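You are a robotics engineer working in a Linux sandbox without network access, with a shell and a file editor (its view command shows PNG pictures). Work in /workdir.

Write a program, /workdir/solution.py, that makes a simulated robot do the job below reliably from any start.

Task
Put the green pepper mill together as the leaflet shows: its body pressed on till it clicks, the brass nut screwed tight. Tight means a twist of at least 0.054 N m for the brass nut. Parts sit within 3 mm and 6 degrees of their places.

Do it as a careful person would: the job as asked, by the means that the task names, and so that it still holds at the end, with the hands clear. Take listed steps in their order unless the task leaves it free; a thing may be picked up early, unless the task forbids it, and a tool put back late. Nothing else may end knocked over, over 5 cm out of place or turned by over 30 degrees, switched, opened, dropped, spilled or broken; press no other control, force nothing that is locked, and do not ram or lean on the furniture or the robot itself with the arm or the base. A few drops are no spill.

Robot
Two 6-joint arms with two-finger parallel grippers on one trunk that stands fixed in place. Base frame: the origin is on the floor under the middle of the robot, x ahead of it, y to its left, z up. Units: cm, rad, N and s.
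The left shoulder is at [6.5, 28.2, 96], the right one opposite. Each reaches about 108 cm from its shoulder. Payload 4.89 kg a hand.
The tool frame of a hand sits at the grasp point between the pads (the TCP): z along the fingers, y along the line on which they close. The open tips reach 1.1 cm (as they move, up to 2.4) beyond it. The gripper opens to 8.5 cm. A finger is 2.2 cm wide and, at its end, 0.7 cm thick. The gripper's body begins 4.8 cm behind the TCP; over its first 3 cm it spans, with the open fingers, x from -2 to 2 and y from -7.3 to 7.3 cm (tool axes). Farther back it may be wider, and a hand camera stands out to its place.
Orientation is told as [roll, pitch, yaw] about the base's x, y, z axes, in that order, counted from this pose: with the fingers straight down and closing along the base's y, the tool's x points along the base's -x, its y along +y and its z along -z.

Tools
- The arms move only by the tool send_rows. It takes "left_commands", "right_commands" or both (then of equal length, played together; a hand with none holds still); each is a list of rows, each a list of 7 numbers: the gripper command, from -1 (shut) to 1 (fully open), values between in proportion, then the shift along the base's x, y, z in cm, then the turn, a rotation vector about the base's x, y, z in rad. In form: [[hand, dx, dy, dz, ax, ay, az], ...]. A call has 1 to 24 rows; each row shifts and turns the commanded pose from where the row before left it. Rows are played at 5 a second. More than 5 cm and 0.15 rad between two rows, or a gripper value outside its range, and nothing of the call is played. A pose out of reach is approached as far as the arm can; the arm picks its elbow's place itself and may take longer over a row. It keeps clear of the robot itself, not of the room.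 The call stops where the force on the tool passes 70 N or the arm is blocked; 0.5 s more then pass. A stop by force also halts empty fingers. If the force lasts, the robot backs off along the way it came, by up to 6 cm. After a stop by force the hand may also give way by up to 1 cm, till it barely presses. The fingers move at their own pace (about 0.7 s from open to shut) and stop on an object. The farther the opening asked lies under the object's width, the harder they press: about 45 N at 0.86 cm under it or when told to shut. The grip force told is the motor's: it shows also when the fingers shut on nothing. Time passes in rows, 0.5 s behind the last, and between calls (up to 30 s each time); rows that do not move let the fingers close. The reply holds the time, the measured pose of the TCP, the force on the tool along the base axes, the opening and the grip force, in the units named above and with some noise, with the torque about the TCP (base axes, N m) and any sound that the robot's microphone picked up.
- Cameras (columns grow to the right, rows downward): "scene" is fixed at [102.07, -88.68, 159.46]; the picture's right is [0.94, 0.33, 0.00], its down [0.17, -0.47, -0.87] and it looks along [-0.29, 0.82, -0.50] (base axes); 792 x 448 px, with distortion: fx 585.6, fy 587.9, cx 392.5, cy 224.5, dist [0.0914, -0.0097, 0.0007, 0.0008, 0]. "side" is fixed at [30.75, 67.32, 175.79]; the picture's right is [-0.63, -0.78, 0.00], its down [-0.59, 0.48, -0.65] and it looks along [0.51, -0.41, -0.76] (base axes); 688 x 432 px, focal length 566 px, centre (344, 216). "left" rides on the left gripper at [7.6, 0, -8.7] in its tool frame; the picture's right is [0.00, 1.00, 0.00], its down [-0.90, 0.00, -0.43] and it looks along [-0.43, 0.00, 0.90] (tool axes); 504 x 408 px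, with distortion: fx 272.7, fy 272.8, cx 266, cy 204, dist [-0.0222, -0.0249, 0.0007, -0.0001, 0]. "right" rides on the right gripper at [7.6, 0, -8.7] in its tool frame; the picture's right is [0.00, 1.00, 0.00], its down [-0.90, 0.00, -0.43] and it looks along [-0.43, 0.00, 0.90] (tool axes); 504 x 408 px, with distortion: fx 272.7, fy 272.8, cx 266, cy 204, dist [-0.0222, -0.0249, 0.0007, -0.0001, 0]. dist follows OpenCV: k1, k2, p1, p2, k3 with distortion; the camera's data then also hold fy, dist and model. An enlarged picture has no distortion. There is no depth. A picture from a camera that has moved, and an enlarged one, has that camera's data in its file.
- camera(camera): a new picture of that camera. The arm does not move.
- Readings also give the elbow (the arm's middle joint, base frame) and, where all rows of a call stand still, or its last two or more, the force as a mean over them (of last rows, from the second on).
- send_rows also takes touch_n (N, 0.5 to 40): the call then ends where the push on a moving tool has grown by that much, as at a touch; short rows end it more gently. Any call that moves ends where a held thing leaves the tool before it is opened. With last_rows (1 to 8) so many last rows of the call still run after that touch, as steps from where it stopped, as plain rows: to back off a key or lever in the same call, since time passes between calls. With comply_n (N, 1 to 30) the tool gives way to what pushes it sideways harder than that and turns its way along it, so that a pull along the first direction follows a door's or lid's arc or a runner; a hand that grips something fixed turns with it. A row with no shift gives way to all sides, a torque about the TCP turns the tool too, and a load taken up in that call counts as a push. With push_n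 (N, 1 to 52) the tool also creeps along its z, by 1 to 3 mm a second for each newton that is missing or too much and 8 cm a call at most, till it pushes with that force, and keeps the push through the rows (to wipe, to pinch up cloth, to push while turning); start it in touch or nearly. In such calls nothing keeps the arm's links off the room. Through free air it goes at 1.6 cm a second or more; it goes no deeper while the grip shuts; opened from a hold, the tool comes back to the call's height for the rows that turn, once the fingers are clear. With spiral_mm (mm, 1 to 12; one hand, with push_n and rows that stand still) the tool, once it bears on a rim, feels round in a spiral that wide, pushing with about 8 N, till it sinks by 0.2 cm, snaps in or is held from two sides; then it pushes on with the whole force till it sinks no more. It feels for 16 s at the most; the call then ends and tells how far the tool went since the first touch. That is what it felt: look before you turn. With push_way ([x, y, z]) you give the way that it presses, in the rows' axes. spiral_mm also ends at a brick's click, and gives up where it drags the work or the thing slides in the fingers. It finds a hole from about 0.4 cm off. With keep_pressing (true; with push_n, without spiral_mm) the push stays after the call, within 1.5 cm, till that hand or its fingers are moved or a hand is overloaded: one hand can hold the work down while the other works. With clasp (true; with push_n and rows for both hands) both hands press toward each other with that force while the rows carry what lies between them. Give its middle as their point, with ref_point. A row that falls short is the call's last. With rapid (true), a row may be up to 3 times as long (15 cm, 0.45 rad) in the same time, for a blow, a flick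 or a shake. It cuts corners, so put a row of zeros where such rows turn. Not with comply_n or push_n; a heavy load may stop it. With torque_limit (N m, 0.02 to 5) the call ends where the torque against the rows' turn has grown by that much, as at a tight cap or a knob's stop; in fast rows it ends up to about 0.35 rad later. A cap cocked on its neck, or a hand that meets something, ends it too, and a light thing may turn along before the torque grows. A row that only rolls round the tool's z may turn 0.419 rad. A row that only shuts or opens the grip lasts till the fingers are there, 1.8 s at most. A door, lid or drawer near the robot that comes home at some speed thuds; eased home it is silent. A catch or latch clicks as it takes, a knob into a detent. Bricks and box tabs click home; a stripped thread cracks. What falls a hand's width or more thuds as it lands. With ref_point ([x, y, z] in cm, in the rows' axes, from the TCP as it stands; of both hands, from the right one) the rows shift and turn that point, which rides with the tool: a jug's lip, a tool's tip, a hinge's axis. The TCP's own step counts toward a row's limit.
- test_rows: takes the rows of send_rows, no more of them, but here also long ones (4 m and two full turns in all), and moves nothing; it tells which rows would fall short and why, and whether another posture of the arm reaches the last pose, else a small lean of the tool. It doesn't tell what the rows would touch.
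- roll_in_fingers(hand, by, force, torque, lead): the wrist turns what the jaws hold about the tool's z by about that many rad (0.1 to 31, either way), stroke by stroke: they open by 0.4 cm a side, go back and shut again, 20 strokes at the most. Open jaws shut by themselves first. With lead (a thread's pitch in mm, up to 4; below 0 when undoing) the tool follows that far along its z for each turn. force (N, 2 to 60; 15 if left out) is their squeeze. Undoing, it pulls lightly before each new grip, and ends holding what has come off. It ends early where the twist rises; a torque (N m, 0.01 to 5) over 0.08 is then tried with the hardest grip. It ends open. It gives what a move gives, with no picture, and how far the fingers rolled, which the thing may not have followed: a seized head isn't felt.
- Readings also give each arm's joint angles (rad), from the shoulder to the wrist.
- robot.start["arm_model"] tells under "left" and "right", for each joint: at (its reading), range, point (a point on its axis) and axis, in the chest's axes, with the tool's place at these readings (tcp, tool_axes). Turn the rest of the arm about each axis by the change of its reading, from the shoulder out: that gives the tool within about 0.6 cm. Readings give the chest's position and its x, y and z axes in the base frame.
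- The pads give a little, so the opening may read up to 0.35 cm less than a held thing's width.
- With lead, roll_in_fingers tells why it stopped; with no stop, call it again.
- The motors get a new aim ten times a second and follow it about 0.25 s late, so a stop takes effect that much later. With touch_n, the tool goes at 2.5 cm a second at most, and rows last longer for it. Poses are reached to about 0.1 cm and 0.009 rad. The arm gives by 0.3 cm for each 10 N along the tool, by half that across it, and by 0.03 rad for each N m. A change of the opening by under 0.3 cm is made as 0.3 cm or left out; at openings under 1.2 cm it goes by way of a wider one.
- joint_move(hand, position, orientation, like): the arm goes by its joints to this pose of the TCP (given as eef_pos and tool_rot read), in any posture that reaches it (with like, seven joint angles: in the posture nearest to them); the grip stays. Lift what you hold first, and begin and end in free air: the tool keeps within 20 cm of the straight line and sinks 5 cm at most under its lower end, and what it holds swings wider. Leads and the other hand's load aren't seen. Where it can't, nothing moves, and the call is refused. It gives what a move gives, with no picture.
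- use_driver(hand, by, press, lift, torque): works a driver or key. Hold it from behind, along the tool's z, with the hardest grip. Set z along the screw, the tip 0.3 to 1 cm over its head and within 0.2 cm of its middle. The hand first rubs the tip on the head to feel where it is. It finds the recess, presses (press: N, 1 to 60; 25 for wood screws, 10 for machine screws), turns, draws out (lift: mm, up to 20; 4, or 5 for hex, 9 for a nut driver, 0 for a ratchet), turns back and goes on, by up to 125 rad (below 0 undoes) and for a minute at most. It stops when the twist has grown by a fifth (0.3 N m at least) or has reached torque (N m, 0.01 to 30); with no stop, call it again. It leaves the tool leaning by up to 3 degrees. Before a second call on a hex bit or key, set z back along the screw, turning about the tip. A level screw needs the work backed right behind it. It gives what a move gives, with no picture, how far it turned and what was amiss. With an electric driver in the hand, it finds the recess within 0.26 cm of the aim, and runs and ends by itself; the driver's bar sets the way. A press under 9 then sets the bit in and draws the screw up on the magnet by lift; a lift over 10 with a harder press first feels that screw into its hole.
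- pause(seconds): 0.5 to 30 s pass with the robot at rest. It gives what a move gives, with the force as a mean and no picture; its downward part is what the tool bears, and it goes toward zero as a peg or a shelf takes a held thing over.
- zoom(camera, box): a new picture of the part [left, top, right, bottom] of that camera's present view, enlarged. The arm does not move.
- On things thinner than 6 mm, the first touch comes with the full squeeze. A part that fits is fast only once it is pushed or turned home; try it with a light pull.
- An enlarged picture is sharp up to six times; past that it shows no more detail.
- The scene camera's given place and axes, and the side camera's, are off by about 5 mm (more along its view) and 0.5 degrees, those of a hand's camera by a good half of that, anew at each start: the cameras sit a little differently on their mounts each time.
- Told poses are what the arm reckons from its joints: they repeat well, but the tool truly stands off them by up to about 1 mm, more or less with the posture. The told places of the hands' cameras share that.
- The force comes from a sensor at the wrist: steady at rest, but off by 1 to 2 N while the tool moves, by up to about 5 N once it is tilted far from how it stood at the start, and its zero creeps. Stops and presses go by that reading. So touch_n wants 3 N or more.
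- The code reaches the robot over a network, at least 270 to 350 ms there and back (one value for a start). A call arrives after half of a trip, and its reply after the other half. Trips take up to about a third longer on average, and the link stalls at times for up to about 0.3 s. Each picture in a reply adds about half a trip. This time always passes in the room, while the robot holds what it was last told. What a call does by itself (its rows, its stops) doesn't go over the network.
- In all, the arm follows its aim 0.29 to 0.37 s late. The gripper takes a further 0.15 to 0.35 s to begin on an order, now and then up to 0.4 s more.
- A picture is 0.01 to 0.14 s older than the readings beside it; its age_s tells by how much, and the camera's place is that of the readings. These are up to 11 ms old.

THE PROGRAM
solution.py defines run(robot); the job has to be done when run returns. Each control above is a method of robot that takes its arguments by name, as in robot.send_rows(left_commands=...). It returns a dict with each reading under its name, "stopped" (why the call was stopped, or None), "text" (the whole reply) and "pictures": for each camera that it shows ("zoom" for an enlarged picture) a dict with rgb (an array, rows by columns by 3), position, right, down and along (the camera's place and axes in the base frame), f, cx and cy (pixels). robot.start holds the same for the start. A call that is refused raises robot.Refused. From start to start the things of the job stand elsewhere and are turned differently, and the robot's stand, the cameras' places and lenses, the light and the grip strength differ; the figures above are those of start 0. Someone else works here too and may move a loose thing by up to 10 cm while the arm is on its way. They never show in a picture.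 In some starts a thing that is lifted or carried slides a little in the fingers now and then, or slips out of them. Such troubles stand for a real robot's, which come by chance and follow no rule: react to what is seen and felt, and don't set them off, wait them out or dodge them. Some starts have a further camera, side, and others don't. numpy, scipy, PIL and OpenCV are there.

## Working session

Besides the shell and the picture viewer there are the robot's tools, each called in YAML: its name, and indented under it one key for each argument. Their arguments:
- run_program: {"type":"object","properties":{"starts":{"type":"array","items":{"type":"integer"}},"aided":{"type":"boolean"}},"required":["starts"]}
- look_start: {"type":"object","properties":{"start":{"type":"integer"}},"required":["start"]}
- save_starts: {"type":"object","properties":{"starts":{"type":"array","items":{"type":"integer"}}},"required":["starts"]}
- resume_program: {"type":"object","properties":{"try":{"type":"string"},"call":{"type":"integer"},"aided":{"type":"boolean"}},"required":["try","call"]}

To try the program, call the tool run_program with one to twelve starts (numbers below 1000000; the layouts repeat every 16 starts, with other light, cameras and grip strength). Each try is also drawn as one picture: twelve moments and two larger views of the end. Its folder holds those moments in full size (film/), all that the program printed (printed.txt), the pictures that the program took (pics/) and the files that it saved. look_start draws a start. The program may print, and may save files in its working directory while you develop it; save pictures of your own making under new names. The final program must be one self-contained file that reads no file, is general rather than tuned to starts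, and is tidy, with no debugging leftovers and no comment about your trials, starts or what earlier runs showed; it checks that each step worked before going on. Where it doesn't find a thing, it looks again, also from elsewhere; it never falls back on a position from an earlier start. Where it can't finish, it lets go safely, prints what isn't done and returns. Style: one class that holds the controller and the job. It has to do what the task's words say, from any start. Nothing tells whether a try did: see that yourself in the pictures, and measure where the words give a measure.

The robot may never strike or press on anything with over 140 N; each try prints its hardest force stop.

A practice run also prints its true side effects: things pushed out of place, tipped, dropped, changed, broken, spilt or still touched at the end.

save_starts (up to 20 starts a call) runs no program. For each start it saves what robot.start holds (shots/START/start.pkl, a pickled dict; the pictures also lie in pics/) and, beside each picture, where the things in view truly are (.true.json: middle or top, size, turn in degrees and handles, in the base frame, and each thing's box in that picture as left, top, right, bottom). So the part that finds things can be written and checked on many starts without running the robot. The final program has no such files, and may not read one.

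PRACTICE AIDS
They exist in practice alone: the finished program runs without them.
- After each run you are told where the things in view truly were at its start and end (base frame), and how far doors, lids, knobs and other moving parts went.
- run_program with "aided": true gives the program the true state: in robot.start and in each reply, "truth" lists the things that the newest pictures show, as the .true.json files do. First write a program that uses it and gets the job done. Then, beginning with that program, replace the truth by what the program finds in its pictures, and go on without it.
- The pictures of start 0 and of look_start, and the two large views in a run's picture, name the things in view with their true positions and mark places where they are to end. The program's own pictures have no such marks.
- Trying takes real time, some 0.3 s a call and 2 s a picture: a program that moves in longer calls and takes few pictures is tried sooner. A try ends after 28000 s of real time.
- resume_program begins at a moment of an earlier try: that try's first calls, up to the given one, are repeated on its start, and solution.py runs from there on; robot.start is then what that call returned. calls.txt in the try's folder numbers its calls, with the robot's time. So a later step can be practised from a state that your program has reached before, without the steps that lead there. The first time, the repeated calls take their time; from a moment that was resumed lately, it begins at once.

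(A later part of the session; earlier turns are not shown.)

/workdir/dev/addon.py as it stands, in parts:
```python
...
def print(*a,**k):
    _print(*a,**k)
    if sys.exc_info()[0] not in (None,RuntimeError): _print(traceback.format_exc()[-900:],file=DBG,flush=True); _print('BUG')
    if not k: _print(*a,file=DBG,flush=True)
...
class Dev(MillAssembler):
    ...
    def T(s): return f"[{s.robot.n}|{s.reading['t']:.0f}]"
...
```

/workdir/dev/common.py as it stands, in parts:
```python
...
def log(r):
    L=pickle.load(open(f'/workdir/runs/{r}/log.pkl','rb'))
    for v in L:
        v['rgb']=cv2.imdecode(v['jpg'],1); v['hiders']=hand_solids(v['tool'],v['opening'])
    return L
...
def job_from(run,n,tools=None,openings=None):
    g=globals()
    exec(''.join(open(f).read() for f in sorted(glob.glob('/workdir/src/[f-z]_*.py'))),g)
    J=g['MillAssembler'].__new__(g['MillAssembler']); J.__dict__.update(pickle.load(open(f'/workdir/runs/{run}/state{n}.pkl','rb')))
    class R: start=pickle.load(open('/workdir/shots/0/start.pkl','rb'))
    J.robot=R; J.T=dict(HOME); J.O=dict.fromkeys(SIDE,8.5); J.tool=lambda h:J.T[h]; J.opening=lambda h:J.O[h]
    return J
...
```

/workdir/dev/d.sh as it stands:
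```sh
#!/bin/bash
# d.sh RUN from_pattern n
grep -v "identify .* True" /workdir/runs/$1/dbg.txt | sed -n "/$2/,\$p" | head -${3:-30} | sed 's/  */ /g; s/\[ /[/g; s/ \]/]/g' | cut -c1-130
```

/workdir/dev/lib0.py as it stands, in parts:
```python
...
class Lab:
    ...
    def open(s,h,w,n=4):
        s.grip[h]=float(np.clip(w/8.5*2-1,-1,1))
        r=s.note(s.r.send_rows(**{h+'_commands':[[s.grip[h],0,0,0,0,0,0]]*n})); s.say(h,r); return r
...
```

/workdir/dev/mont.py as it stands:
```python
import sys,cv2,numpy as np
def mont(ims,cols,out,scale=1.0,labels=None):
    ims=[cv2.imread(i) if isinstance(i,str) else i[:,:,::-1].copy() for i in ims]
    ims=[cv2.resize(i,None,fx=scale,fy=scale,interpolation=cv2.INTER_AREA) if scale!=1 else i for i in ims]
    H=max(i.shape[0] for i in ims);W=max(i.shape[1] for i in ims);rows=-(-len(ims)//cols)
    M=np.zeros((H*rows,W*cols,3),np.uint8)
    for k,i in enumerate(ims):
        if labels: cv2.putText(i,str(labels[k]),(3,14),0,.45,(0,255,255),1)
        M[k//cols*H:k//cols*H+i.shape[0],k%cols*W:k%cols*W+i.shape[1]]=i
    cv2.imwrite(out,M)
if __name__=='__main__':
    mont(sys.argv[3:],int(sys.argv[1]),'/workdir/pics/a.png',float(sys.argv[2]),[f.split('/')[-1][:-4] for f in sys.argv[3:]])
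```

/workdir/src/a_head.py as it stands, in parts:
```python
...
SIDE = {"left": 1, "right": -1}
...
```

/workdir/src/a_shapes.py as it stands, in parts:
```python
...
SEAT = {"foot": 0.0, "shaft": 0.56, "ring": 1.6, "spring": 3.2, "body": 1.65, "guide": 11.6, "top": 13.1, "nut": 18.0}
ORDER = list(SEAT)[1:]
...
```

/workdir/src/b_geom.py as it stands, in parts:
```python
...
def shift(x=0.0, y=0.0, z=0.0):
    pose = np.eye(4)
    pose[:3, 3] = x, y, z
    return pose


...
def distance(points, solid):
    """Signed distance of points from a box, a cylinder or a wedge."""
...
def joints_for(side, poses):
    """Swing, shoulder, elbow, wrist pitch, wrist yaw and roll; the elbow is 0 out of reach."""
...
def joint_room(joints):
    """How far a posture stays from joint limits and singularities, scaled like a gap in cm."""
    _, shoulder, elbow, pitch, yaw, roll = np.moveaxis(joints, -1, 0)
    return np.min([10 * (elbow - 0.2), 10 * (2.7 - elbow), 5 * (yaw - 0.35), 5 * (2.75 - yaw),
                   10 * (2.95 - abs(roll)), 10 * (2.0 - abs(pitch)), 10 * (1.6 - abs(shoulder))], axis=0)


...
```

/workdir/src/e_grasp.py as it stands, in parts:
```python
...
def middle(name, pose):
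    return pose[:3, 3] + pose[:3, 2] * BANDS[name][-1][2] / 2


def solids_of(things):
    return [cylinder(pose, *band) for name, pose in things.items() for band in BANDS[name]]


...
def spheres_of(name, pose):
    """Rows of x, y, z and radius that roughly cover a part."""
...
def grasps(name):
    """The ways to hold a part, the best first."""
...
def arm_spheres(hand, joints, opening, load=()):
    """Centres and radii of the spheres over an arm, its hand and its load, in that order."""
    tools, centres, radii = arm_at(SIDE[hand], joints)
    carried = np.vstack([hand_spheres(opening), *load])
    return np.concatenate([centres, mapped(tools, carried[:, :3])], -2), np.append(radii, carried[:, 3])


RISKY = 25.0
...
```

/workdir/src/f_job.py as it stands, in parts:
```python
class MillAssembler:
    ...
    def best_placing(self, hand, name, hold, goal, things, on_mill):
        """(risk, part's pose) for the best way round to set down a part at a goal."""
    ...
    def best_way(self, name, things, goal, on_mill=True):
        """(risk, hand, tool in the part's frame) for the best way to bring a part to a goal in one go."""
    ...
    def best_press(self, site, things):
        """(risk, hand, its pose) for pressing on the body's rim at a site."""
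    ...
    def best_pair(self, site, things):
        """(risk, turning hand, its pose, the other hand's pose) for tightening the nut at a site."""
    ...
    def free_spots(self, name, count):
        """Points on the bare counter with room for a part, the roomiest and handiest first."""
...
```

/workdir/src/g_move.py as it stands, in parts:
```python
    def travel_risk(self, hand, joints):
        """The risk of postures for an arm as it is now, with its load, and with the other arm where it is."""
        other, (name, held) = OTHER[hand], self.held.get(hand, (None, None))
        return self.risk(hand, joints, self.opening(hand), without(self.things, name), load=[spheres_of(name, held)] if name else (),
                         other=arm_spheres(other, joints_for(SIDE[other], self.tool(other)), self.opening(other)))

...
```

run_program:
  starts: [36,41,45,42,46,33,34,35]
  aided: true

```text
start 36: the program ran to its end; ended at 824 s after 322 calls; force stops 0; side effects: none; picture: runs/031_start36/film.png
truly, at the start (base frame, cm): mill foot middle [82.7, 0.9, 91.3], turned 141.0 degrees; mill shaft middle [82.0, -15.8, 99.7], turned -126.0 degrees; grinding ring middle [80.2, -7.2, 90.9], turned 165.0 degrees; mill spring middle [83.5, 8.2, 91.2], turned -85.0 degrees; shaft guide middle [70.9, 17.3, 91.3], turned 174.0 degrees; green mill top middle [72.0, -12.0, 92.2], turned -112.0 degrees; green mill body middle [84.6, 15.1, 92.7], turned -169.0 degrees; brass nut middle [73.1, 4.2, 90.8], turned -156.0 degrees; shaft rack middle [81.9, -15.8, 90.9], turned -126.0 degrees; leaflet middle [83.0, 44.0, 103.3], turned -90.0 degrees; dish cloth middle [81.7, -33.2, 90.1], its own corners [[69.6, -20.8, 90.3], [69.1, -44.5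, 90.1], [93.0, -45.1, 90.1], [93.5, -21.4, 90.1]], 100% lying open
truly, at the end (base frame, cm): mill foot middle [73.6, -2.7, 91.3], turned 21.0 degrees; mill shaft middle [73.6, -2.8, 99.6], turned -114.0 degrees; grinding ring middle [73.6, -2.7, 92.5], turned 45.0 degrees; mill spring middle [73.6, -2.8, 94.4], turned -160.0 degrees; shaft guide middle [73.6, -2.8, 102.9], turned 171.0 degrees; green mill top middle [73.7, -2.8, 105.3], turned 156.0 degrees; green mill body middle [73.6, -2.7, 97.2], turned 145.0 degrees; brass nut middle [73.6, -2.8, 108.3], turned -108.0 degrees
truly, parts that move: salt mill head turns from 0 (shut) to 360 (open) degrees: 0 at the start, 0 to 0 on the way, 0 at the end

start 41: the program ran to its end; ended at 787 s after 326 calls; force stops 0; side effects: none; picture: runs/031_start41/film.png
truly, at the start (base frame, cm): mill foot middle [65.4, 13.0, 91.3], turned 62.0 degrees; mill shaft middle [73.6, -5.0, 99.7], turned -122.0 degrees; grinding ring middle [57.2, 14.9, 90.9], turned 162.0 degrees; mill spring middle [72.6, 2.9, 91.2], turned 71.0 degrees; shaft guide middle [64.1, 0.4, 91.3], turned 71.0 degrees; green mill top middle [65.6, 22.3, 92.2], turned 9.0 degrees; green mill body middle [74.7, 21.1, 95.6], turned -87.0 degrees; brass nut middle [57.5, 4.0, 90.8], turned -60.0 degrees; leaflet middle [68.0, 49.0, 103.3], turned -90.0 degrees
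truly, at the end (base frame, cm): mill foot middle [65.5, -10.2, 91.3], turned 3.0 degrees; mill shaft middle [65.6, -10.2, 99.6], turned -178.0 degrees; grinding ring middle [65.5, -10.2, 92.5], turned 162.0 degrees; mill spring middle [65.6, -10.3, 94.4], turned 90.0 degrees; shaft guide middle [65.6, -10.2, 102.9], turned -157.0 degrees; green mill top middle [65.6, -10.2, 105.3], turned -87.0 degrees; green mill body middle [65.5, -10.2, 97.2], turned -150.0 degrees; brass nut middle [65.6, -10.2, 108.3], turned 87.0 degrees; leaflet middle [68.0, 49.0, 103.3], turned -90.0 degrees; dish cloth middle [66.7, -28.2, 90.1], its own corners [[54.6, -15.8, 90.3], [54.1, -39.4, 90.1], [78.0, -40.1, 90.1], [78.5, -16.4, 90.1]], 100% lying open
truly, parts that move: salt mill nut turns from 0 (shut) to 180 (open) degrees: 0 at the start, 0 to 0 on the way, 0 at the end; salt mill head turns from 0 (shut) to 360 (open) degrees: 0 at the start, 0 to 0 on the way, 0 at the end; kitchen scale tare button slides from 0 (shut) to 2 (open) mm: -0 at the start, -0 to -0 on the way, -0 at the end; kettle switch turns from 0 (shut) to 14 (open) degrees: 0 at the start, 0 to 0 on the way, 0 at the end

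start 45: the program ran to its end; ended at 382 s after 233 calls; force stops 0; side effects: none; picture: runs/031_start45/film.png
truly, at the start (base frame, cm): mill foot middle [81.6, 1.9, 91.3], turned 61.0 degrees; mill shaft middle [85.2, -11.8, 99.7], turned -90.0 degrees; grinding ring middle [75.4, -14.4, 90.9], turned 110.0 degrees; mill spring middle [67.5, 7.6, 91.2], turned 136.0 degrees; shaft guide middle [68.8, 13.7, 91.3], turned 69.0 degrees; green mill top middle [71.7, -5.2, 92.2], turned 33.0 degrees; green mill body middle [79.4, 14.1, 92.7], turned -53.0 degrees; brass nut middle [68.3, 3.0, 90.8], turned -119.0 degrees; leaflet middle [76.9, 44.3, 103.3], turned -90.0 degrees; dish cloth middle [76.7, -33.2, 90.1], its own corners [[64.6, -20.8, 90.3], [64.1, -44.4, 90.1], [88.0, -45.1, 90.1], [88.5, -21.4, 90.1]], 100% lying open; shaft rack middle [85.2, -11.8, 90.9], turned -90.0 degrees
truly, at the end (base frame, cm): mill foot middle [74.0, 7.7, 91.3], turned 16.0 degrees; mill shaft middle [74.0, 7.7, 99.6], turned -60.0 degrees; grinding ring middle [73.9, 7.8, 92.5], turned 94.0 degrees; mill spring middle [74.0, 7.7, 94.4], turned 147.0 degrees; shaft guide middle [68.8, 13.7, 91.3], turned 69.0 degrees; green mill top middle [71.7, -5.2, 92.2], turned 33.0 degrees; green mill body middle [79.2, 14.0, 92.7], turned -131.0 degrees; brass nut middle [68.3, 3.0, 90.8], turned -119.0 degrees; shaft rack middle [85.2, -11.8, 90.9], turned -90.0 degrees; frying pan middle [106.0, 11.0, 94.3], turned -102.0 degrees; leaflet middle [76.9, 44.3, 103.3], turned -90.0 degrees; salt mill middle [103.0, 39.0, 96.3], turned -90.0 degrees; salt mill head middle [103.0, 39.0, 105.2], turned to 0.0 degrees (shut 0.0, open 360.0); salt mill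 nut middle [103.0, 39.0, 108.4], turned to 0.0 degrees (shut 0.0, open 180.0); dish cloth middle [76.7, -33.2, 90.1], its own corners [[64.6, -20.8, 90.3], [64.1, -44.4, 90.1], [88.0, -45.1, 90.1], [88.5, -21.4, 90.1]], 100% lying open
truly, parts that move: salt mill head turns from 0 (shut) to 360 (open) degrees: 0 at the start, 0 to 0 on the way, 0 at the end; salt mill nut turns from 0 (shut) to 180 (open) degrees: 0 at the start, 0 to 0 on the way, 0 at the end; kitchen scale tare button slides from 0 (shut) to 2 (open) mm: -0 at the start, -0 to -0 on the way, -0 at the end; kettle switch turns from 0 (shut) to 14 (open) degrees: 0 at the start, 0 to 0 on the way, 0 at the end
Trouble: there is no free way for the right arm.
Trouble: the body can't be set down.
Trouble: the body can't be set down.
Trouble: the body can't be set down.
Trouble: the body can't be set down.
Not done: put on the body, press the body home, put on the guide, put on the top, put on the nut, tighten the nut.
Trouble: the body can't be set down.
Trouble: the body can't be set down.
Trouble: the body can't be set down.
Trouble: the body can't be set down.
Trouble: the body can't be set down.

start 42: the program ran to its end; ended at 730 s after 298 calls; force stops 0; side effects: none; picture: runs/031_start42/film.png
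truly, at the start (base frame, cm): mill foot middle [63.8, -3.9, 91.3], turned 6.0 degrees; mill shaft middle [79.4, -3.7, 99.7], turned -109.0 degrees; grinding ring middle [62.1, 15.1, 90.9], turned 112.0 degrees; mill spring middle [66.5, -18.5, 91.2], turned 66.0 degrees; shaft guide middle [64.1, 3.9, 91.3], turned 87.0 degrees; green mill top middle [71.9, 13.9, 92.2], turned 121.0 degrees; green mill body middle [80.0, 14.0, 95.6], turned -90.0 degrees; brass nut middle [74.1, 5.2, 90.8], turned -17.0 degrees; leaflet middle [71.4, 42.8, 103.3], turned -88.0 degrees; shaft rack middle [79.4, -3.7, 90.9], turned -109.0 degrees; dish cloth middle [71.7, -33.2, 90.1], its own corners [[59.6, -20.8, 90.3], [59.1, -44.4, 90.1], [83.0, -45.1, 90.1], [83.5, -21.4, 90.1]], 100% lying open
truly, at the end (base frame, cm): mill foot middle [63.8, -3.9, 91.3], turned 7.0 degrees; mill shaft middle [63.8, -4.0, 99.6], turned -120.0 degrees; grinding ring middle [63.8, -3.9, 92.5], turned 128.0 degrees; mill spring middle [63.9, -4.0, 94.4], turned 68.0 degrees; shaft guide middle [63.8, -3.9, 102.9], turned 150.0 degrees; green mill top middle [63.8, -3.9, 105.3], turned 60.0 degrees; green mill body middle [63.8, -3.9, 97.2], turned -150.0 degrees; brass nut middle [63.8, -4.0, 108.3], turned -150.0 degrees; leaflet middle [71.4, 42.8, 103.3], turned -88.0 degrees
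truly, parts that move: salt mill nut turns from 0 (shut) to 180 (open) degrees: 0 at the start, 0 to 0 on the way, 0 at the end; salt mill head turns from 0 (shut) to 360 (open) degrees: 0 at the start, 0 to 0 on the way, 0 at the end

start 46: the program ran to its end; ended at 916 s after 386 calls; force stops 0; side effects: none; picture: runs/031_start46/film.png
truly, at the start (base frame, cm): mill foot middle [85.7, 5.9, 91.3], turned -87.0 degrees; mill shaft middle [86.0, -5.0, 99.7], turned -64.0 degrees; grinding ring middle [73.5, -10.5, 90.9], turned 54.0 degrees; mill spring middle [79.5, -14.3, 91.2], turned 60.0 degrees; shaft guide middle [74.6, 2.0, 91.3], turned -92.0 degrees; green mill top middle [76.1, 16.8, 92.2], turned -19.0 degrees; green mill body middle [85.1, 16.5, 92.7], turned 83.0 degrees; brass nut middle [78.8, 10.5, 90.8], turned 86.0 degrees
truly, at the end (base frame, cm): mill foot middle [72.7, -4.2, 91.3], turned 34.0 degrees; mill shaft middle [72.7, -4.1, 99.6], turned -61.0 degrees; grinding ring middle [72.8, -4.1, 92.5], turned -20.0 degrees; mill spring middle [72.8, -4.1, 94.4], turned 40.0 degrees; shaft guide middle [72.7, -4.2, 102.9], turned -18.0 degrees; green mill top middle [72.7, -4.2, 105.3], turned -60.0 degrees; green mill body middle [72.7, -4.2, 97.2], turned -164.0 degrees; brass nut middle [72.7, -4.1, 108.3], turned 99.0 degrees
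truly, parts that move: salt mill head turns from 0 (shut) to 360 (open) degrees: 0 at the start, 0 to 0 on the way, 0 at the end; salt mill nut turns from 0 (shut) to 180 (open) degrees: 0 at the start, 0 to 0 on the way, 0 at the end; kitchen scale tare button slides from 0 (shut) to 2 (open) mm: -0 at the start, -0 to -0 on the way, -0 at the end
Trouble: the top isn't where it was.

start 33: the program ran to its end; ended at 718 s after 318 calls; force stops 0; side effects: none; picture: runs/031_start33/film.png
truly, at the start (base frame, cm): mill foot middle [71.3, 0.0, 91.3], turned -156.0 degrees; mill shaft middle [75.5, -10.0, 99.7], turned -90.0 degrees; grinding ring middle [73.6, -17.8, 90.9], turned -76.0 degrees; mill spring middle [64.6, -3.7, 91.2], turned -131.0 degrees; shaft guide middle [61.8, -9.8, 91.3], turned 154.0 degrees; green mill top middle [72.0, 11.0, 92.2], turned -32.0 degrees; green mill body middle [56.5, 17.5, 92.7], turned -53.0 degrees; brass nut middle [60.1, -16.7, 90.8], turned -128.0 degrees; leaflet middle [65.2, 46.9, 103.3], turned -88.0 degrees; dish cloth middle [66.7, -33.2, 90.1], its own corners [[54.6, -20.8, 90.3], [54.1, -44.5, 90.1], [78.0, -45.1, 90.1], [78.5, -21.4, 90.1]], 100% lying open; shaft rack middle [75.5, -10.0, 90.9], turned -90.0 degrees
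truly, at the end (base frame, cm): mill foot middle [71.2, 0.0, 91.3], turned -156.0 degrees; mill shaft middle [71.2, -0.1, 99.6], turned -67.0 degrees; grinding ring middle [71.2, 0.0, 92.5], turned -136.0 degrees; mill spring middle [71.3, -0.1, 94.4], turned -140.0 degrees; shaft guide middle [71.2, -0.1, 102.9], turned -76.0 degrees; green mill top middle [71.2, -0.2, 105.3], turned -65.0 degrees; green mill body middle [71.2, 0.0, 97.2], turned 164.0 degrees; brass nut middle [71.2, -0.2, 108.3], turned -107.0 degrees; leaflet middle [65.2, 46.9, 103.3], turned -88.0 degrees; dish cloth middle [66.7, -33.2, 90.1], its own corners [[54.6, -20.8, 90.3], [54.1, -44.5, 90.1], [78.0, -45.1, 90.1], [78.5, -21.4, 90.1]], 100% lying open
truly, parts that move: salt mill nut turns from 0 (shut) to 180 (open) degrees: 0 at the start, 0 to 0 on the way, 0 at the end; salt mill head turns from 0 (shut) to 360 (open) degrees: 0 at the start, 0 to 0 on the way, 0 at the end; kitchen scale tare button slides from 0 (shut) to 2 (open) mm: -0 at the start, -0 to -0 on the way, -0 at the end; kettle switch turns from 0 (shut) to 14 (open) degrees: 0 at the start, 0 to 0 on the way, 0 at the end
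Trouble: the guide isn't where it was.

start 34: the program ran to its end; ended at 813 s after 329 calls; force stops 0; side effects: none; picture: runs/031_start34/film.png
truly, at the start (base frame, cm): mill foot middle [81.8, 5.8, 91.3], turned -6.0 degrees; mill shaft middle [85.5, -5.0, 99.7], turned -90.0 degrees; grinding ring middle [65.0, 17.0, 90.9], turned 167.0 degrees; mill spring middle [75.0, -0.5, 91.2], turned 56.0 degrees; shaft guide middle [68.1, -4.2, 91.3], turned -24.0 degrees; green mill top middle [74.2, 15.2, 92.2], turned -161.0 degrees; green mill body middle [67.1, 5.8, 92.7], turned 168.0 degrees; brass nut middle [84.5, 23.0, 90.8], turned -151.0 degrees; leaflet middle [75.3, 50.7, 103.3], turned -87.0 degrees
truly, at the end (base frame, cm): mill foot middle [67.8, -10.7, 91.3], turned 115.0 degrees; mill shaft middle [67.8, -10.7, 99.6], turned -84.0 degrees; grinding ring middle [67.7, -10.7, 92.5], turned -149.0 degrees; shaft guide middle [67.8, -10.7, 102.9], turned 79.0 degrees; green mill top middle [67.8, -10.7, 105.3], turned -174.0 degrees; green mill body middle [67.8, -10.7, 97.2], turned -164.0 degrees; brass nut middle [67.8, -10.7, 108.3], turned 123.0 degrees
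truly, parts that move: salt mill head turns from 0 (shut) to 360 (open) degrees: 0 at the start, 0 to 0 on the way, 0 at the end; salt mill nut turns from 0 (shut) to 180 (open) degrees: 0 at the start, 0 to 0 on the way, 0 at the end; kettle switch turns from 0 (shut) to 14 (open) degrees: 0 at the start, 0 to 0 on the way, 0 at the end; kitchen scale tare button slides from 0 (shut) to 2 (open) mm: -0 at the start, -0 to -0 on the way, -0 at the end

start 35: the program ran to its end; ended at 765 s after 331 calls; force stops 0; side effects: none; picture: runs/031_start35/film.png
truly, at the start (base frame, cm): mill foot middle [78.2, -2.5, 91.3], turned 174.0 degrees; mill shaft middle [71.8, -11.9, 99.7], turned -98.0 degrees; grinding ring middle [70.0, -22.2, 90.9], turned 29.0 degrees; mill spring middle [71.8, -5.4, 91.2], turned 11.0 degrees; shaft guide middle [79.5, -10.3, 91.3], turned 3.0 degrees; green mill top middle [69.2, 11.4, 92.2], turned 39.0 degrees; green mill body middle [79.9, 10.8, 92.7], turned -49.0 degrees; brass nut middle [67.6, 2.9, 90.8], turned 62.0 degrees; dish cloth middle [76.7, -38.2, 90.1], its own corners [[64.6, -25.8, 90.3], [64.1, -49.5, 90.1], [88.0, -50.1, 90.1], [88.5, -26.4, 90.1]], 100% lying open; shaft rack middle [71.8, -11.9, 90.9], turned -98.0 degrees
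truly, at the end (base frame, cm): mill foot middle [80.9, -18.7, 91.3], turned 69.0 degrees; mill shaft middle [80.9, -18.8, 99.6], turned -77.0 degrees; grinding ring middle [80.8, -18.7, 92.5], turned 0.0 degrees; mill spring middle [80.9, -18.7, 94.4], turned -60.0 degrees; shaft guide middle [80.9, -18.7, 102.9], turned 37.0 degrees; green mill top middle [80.9, -18.7, 105.3], turned -75.0 degrees; green mill body middle [80.9, -18.7, 97.2], turned -162.0 degrees; brass nut middle [80.9, -18.8, 108.3], turned 55.0 degrees
truly, parts that move: salt mill nut turns from 0 (shut) to 180 (open) degrees: 0 at the start, 0 to 0 on the way, 0 at the end; salt mill head turns from 0 (shut) to 360 (open) degrees: 0 at the start, 0 to 0 on the way, 0 at the end; kitchen scale tare button slides from 0 (shut) to 2 (open) mm: -0 at the start, -0 to -0 on the way, -0 at the end; kettle switch turns from 0 (shut) to 14 (open) degrees: 0 at the start, 0 to 0 on the way, 0 at the end; kettle lid turns from 0 (shut) to 82 (open) degrees: -0 at the start, -0 to -0 on the way, -0 at the end
```

```bash
cd /workdir; dev/d.sh 031_start45 "== add body" 22; grep site runs/031_start45/dbg.txt; ls runs/031_start45; for s in 36 41 45 42 46 33 34 35; do grep -A3 "pick spring" runs/031_start$s/dbg.txt | tail -1 | cut -c1-90;  grep -m1 -A12 "pick spring" runs/031_start$s/dbg.txt | grep -E "track foot" | tail -1; done; grep -c SLID runs/031*/dbg.txt
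```

```text
[144|267] == add body
[144|267] pick body right tilt 50 world 44 [80.21 12.9 93.57]
 track body #54 [0.69 0.69] err[-0.08 -0.01 0.13] lean 91/91
 track body #55 [0.74 0.85] err[-0.1 -0.02 0.13] lean 91/91
 track body #56 [0.72 0.83] err[-0.11 -0.03 0.14] lean 91/91
 opening 4.28 27.9
 hold #58 [0.81 0.82 0.82] [-0. 0.01 0.] 0.1 err[-0.16 0. 0.11] lean 92/91
Trouble: there is no free way for the right arm.
 hold #59 [0.82 0.82 0.83] [-0. 0. 0.] 0.0 err[-0.16 0.01 0.12] lean 92/91
 hold #60 [0.83 0.83 0.84] [0. 0. 0.] 0.0 err[-0.16 0.01 0.12] lean 92/91
 hold #61 [0.82 0.83 0.83] [0. 0. 0.] 0.0 err[-0.15 -0.1 0.07] lean 91/91
 hold #62 [0.83 0.84 0.84] [0. 0. 0.] 0.0 err[-0.15 -0.1 0.08] lean 91/91
Trouble: the body can't be set down.
 hold #63 [0.83 0.84 0.84] [0. 0. 0.] 0.0 err[-0.14 -0.1 0.08] lean 91/91
 hold #64 [0.82 0.82 0.82] [0. -0. 0.] 0.0 err[-0.15 -0.1 0.07] lean 91/91
 hold #65 [0.83 0.83 0.83] [0. 0. 0.] 0.0 err[-0.15 -0.09 0.07] lean 91/91
 hold #66 [0.82 0.82 0.83] [0. -0. 0.] 0.0 err[-0.15 -0.09 0.07] lean 91/91
Trouble: the body can't be set down.
 hold #67 [0.83 0.82 0.83] [-0. -0. 0.] 0.0 err[-0.15 -0.09 0.07] lean 91/91
 hold #68 [0.82 0.82 0.83] [-0. 0. 0.] 0.0 err[-0.16 -0.09 0.07] lean 91/91
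 hold #69 [0.83 0.83 0.83] [-0. 0. 0.] 0.0 err[-0.15 -0.09 0.07] lean 91/91
 hold #70 [0.82 0.83 0.83] [0. -0. 0.] 0.0 err[-0.16 -0.09 0.07] lean 91/91
    site [74.03  7.74 90.11] risk 45.0 edge 62.5
calls.txt
dbg.txt
film
film.png
log.pkl
pics
printed.txt
solution.py
state118.pkl
state144.pkl
state34.pkl
state58.pkl
state87.pkl
    track spring #50 [0.83 0.8 ] err[ 0.17 -0.05  0.07] lean 0/0
    track foot #52 [0.41 0.45] err[ 0.09 -0.    0.03] lean 0/0
    track spring #51 [0.9  0.75] err[-0.1  -0.01  0.07] lean 0/0
    track foot #53 [0.46 0.52] err[-0.04  0.03  0.08] lean 0/0
    track spring #50 [0.84 0.65] err[0.01 0.01 0.13] lean 0/0
    track foot #52 [0.54 0.54] err[ 0.09 -0.01  0.11] lean 0/0
    track spring #44 [0.87 0.84] err[-0.15 -0.35 -0.01] lean 0/0
    track foot #46 [0.48 0.54] err[-0.06 -0.31 -0.03] lean 0/0
    track spring #50 [0.83 0.74] err[-0.16 -0.28  0.15] lean 0/0
    track foot #52 [0.46 0.47] err[ 0.08 -0.19  0.09] lean 0/0
    track spring #42 [0.87 0.87] err[ 0.14 -0.12  0.18] lean 0/0
    track foot #44 [0.51 0.5 ] err[ 0.22 -0.05  0.08] lean 0/0
    track spring #50 [0.81 0.77] err[-0.11  0.08  0.07] lean 0/0
    track foot #52 [0.4  0.43] err[-0.23  0.15  0.05] lean 0/0
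    track spring #50 [0.84 0.61] err[ 0.06 -0.15  0.03] lean 0/0
    track foot #52 [0.45 0.42] err[ 0.03 -0.05  0.03] lean 0/0
runs/031_start33/dbg.txt:0
runs/031_start34/dbg.txt:3
runs/031_start35/dbg.txt:2
runs/031_start36/dbg.txt:1
runs/031_start41/dbg.txt:0
runs/031_start42/dbg.txt:0
runs/031_start45/dbg.txt:1
runs/031_start46/dbg.txt:1
```

View /workdir/runs/031_start45/film.png

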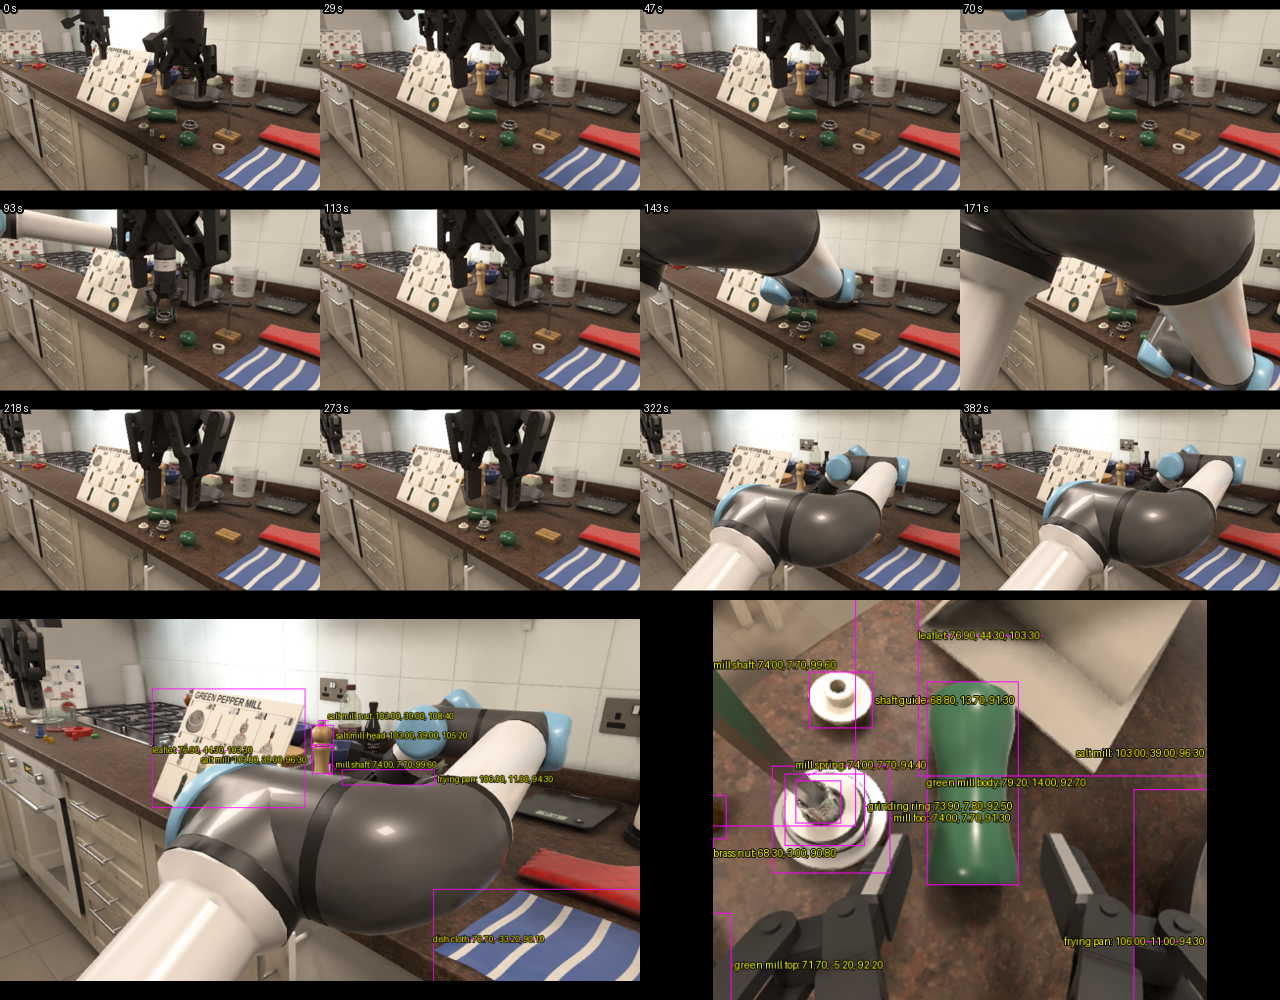

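```bash
cd /workdir; sed -n '150,175p' runs/031_start45/calls.txt | cut -c1-150; cat > /tmp/t.py <<'EOF'
exec(open('/workdir/dev/common.py').read())
L=log('031_start45'); J=job_from('031_start45',144)
for k in (57,58,59,60,61):
    v=L[k]; print(k,v['tag'],v['tool'][:3,3],v['tool'][:3,2],joints_for(-1,v['tool']),joint_room(joints_for(-1,v['tool'])))
v=L[58]; J.T['right']=v['tool']; J.O['right']=4.3; J.held=v['held']; J.things=v['things']
for n,p in J.things.items(): print(n,middle(n,p))
for dz in (0,2,4,6,8,12,16,22):
    t=shift(z=dz)@v['tool']; j=joints_for(-1,t[None]); 
    pts,rad=arm_spheres('right',j,4.3,[spheres_of('body',v['held']['right'][1])])
    print(dz,J.travel_risk('right',j),joint_room(j),{n:round(min((distance(pts,s)-rad).min() for s in solids_of({n:p})),1) for n,p in J.things.items() if n in('shaft','guide')},[round((distance(pts,s)-rad).min(),1) for s in J.furniture])
EOF
python /tmp/t.py
```

```text
150 282.1 s zoom
151 283.7 s send_rows
152 287.0 s send_rows
153 287.3 s zoom
154 289.0 s send_rows
155 291.3 s send_rows
156 291.7 s zoom
157 293.5 s send_rows
158 293.9 s zoom
159 295.9 s send_rows
160 296.2 s zoom
161 297.1 s zoom
162 299.2 s send_rows
163 299.6 s zoom
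164 301.5 s send_rows
165 301.9 s zoom
166 303.8 s send_rows
167 304.9 s send_rows
168 305.3 s zoom
169 306.1 s zoom
170 308.1 s send_rows
171 308.4 s zoom
172 310.4 s send_rows
173 310.7 s zoom
174 312.6 s send_rows
175 313.8 s send_rows
57 hold [79.99 12.81 93.51] [-0.24  0.65 -0.72] [0.3  1.15 0.47 0.05 0.81 1.11] 2.3008863025751265
58 hold [80.04 12.82 97.52] [-0.24  0.65 -0.72] [0.3  1.15 0.36 0.05 0.81 1.11] 1.6101179249232862
59 hold [80.03 12.82 97.54] [-0.24  0.65 -0.72] [0.3  1.15 0.36 0.05 0.81 1.11] 1.6203316124573874
60 hold [80.03 12.82 97.53] [-0.24  0.65 -0.72] [0.3  1.15 0.36 0.05 0.81 1.11] 1.6197240359263976
61 hold [80.05 12.81 97.58] [-0.24  0.65 -0.72] [0.3  1.15 0.36 0.05 0.81 1.11] 1.587000137687069
rack [ 85.   -11.75  91.03]
shaft [74.09  7.69 99.67]
body [79.29 14.07 92.84]
top [71.78 -5.26 92.3 ]
foot [74.09  7.69 91.41]
guide [68.71 13.68 91.46]
ring [74.09  7.69 92.61]
nut [68.2   2.96 91.02]
spring [74.09  7.69 94.51]
0 [2.31] [1.61] {'shaft': np.float64(1.3), 'guide': np.float64(5.3)} [np.float64(3.8), np.float64(8.4), np.float64(3.1)]
2 [4.99] [0.83] {'shaft': np.float64(1.3), 'guide': np.float64(6.6)} [np.float64(4.9), np.float64(8.4), np.float64(3.1)]
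4 [10000.] [-0.4] {'shaft': np.float64(1.3), 'guide': np.float64(8.1)} [np.float64(5.7), np.float64(8.4), np.float64(3.1)]
6 [10000.] [-2.] {'shaft': np.float64(1.0), 'guide': np.float64(9.3)} [np.float64(6.5), np.float64(8.7), np.float64(3.2)]
8 [10000.] [-2.] {'shaft': np.float64(0.4), 'guide': np.float64(10.4)} [np.float64(7.8), np.float64(9.5), np.float64(3.4)]
12 [10000.] [-2.] {'shaft': np.float64(0.4), 'guide': np.float64(13.0)} [np.float64(10.7), np.float64(11.6), np.float64(4.1)]
16 [10000.] [-2.] {'shaft': np.float64(1.8), 'guide': np.float64(15.7)} [np.float64(13.9), np.float64(14.1), np.float64(5.8)]
22 [10000.] [-2.] {'shaft': np.float64(4.1), 'guide': np.float64(19.8)} [np.float64(18.6), np.float64(18.0), np.float64(9.0)]
```

```bash
cd /workdir; grep -h site runs/031*/dbg.txt runs/030*/dbg.txt runs/027*/dbg.txt | awk '{printf "%s ", $(NF-2)}'; echo; cat > /tmp/t.py <<'EOF'
exec(open('/workdir/dev/common.py').read())
J=job_from('031_start45',34)
for n,p in J.things.items(): print(n,middle(n,p),end='; ')
print()
def parts(site):
    things=dict(J.things,foot=site); out=[]
    for name in ORDER:
        goal = site @ shift(z=SEAT[name]); r=J.best_way(name, things, goal)[0]
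        if r>=RISKY: r=-(6+min(J.best_placing(hand, name, grasps(name)[0], goal, things, True)[0] for hand in SIDE))
        out.append(r); things[name]=goal
    return np.array(out+[J.best_press(site, things)[0], 2 * J.best_pair(site, things)[0]])
t=time.time()
for spot in [J.things['foot'][:3,3]]+J.free_spots('foot',16):
    p=parts(shift(*spot)); print(spot[:2],p.round(0),round(abs(p).sum()),round(J.best_way("foot", J.things, shift(*spot), on_mill=False)[0],1))
print(time.time()-t)
EOF
python /tmp/t.py
```

```text
37.3 38.1 50.1 40.8 36.3 36.3 45.0 43.1 36.2 39.1 37.0 43.6 43.2 43.9 37.6 37.2 44.2 42.8 42.3 40.6 35.3 
rack [ 85.   -11.75  91.03]; shaft [ 85.18 -11.81  99.95]; body [79.52 14.14 92.82]; top [71.78 -5.26 92.3 ]; foot [81.69  1.84 91.42]; guide [68.71 13.68 91.46]; ring [ 75.42 -14.37  91.1 ]; nut [68.2   2.96 91.02]; spring [67.49  7.61 91.33]; 
[81.69  1.84] [ 3.  1.  4. -6.  1.  1.  1. 25. 50.] 92 1.5
[76.25  3.25] [ 2.  1.  4. -6.  1.  1.  2. 25. 50.] 93 1.2
[81.    0.25] [ 3.  1.  4. -6.  1.  1.  1. 25. 50.] 92 1.3
[74.    7.75] [ 2.  1.  6. -6.  2.  0.  2. 25.  1.] 45 1.5
[ 68.5  -12.75] [ 2.  3.  4. 10.  1.  1.  1. 25.  1.] 47 1.5
[79.25 -4.5 ] [ 3.  2.  4. 10.  1.  1.  1. 25. 50.] 97 2.1
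[84.75  3.75] [ 3.  2.  4. -6.  1.  1.  1. 25. 50.] 93 1.8
[85.5 -2. ] [ 3.  1.  4. -7.  1.  1.  1. 25. 50.] 93 2.2
[85.5 18. ] [     3.      2.      4.     -7.      1. -10006.      1.     25.     50.] 10099 5.0
3.137896776199341
```

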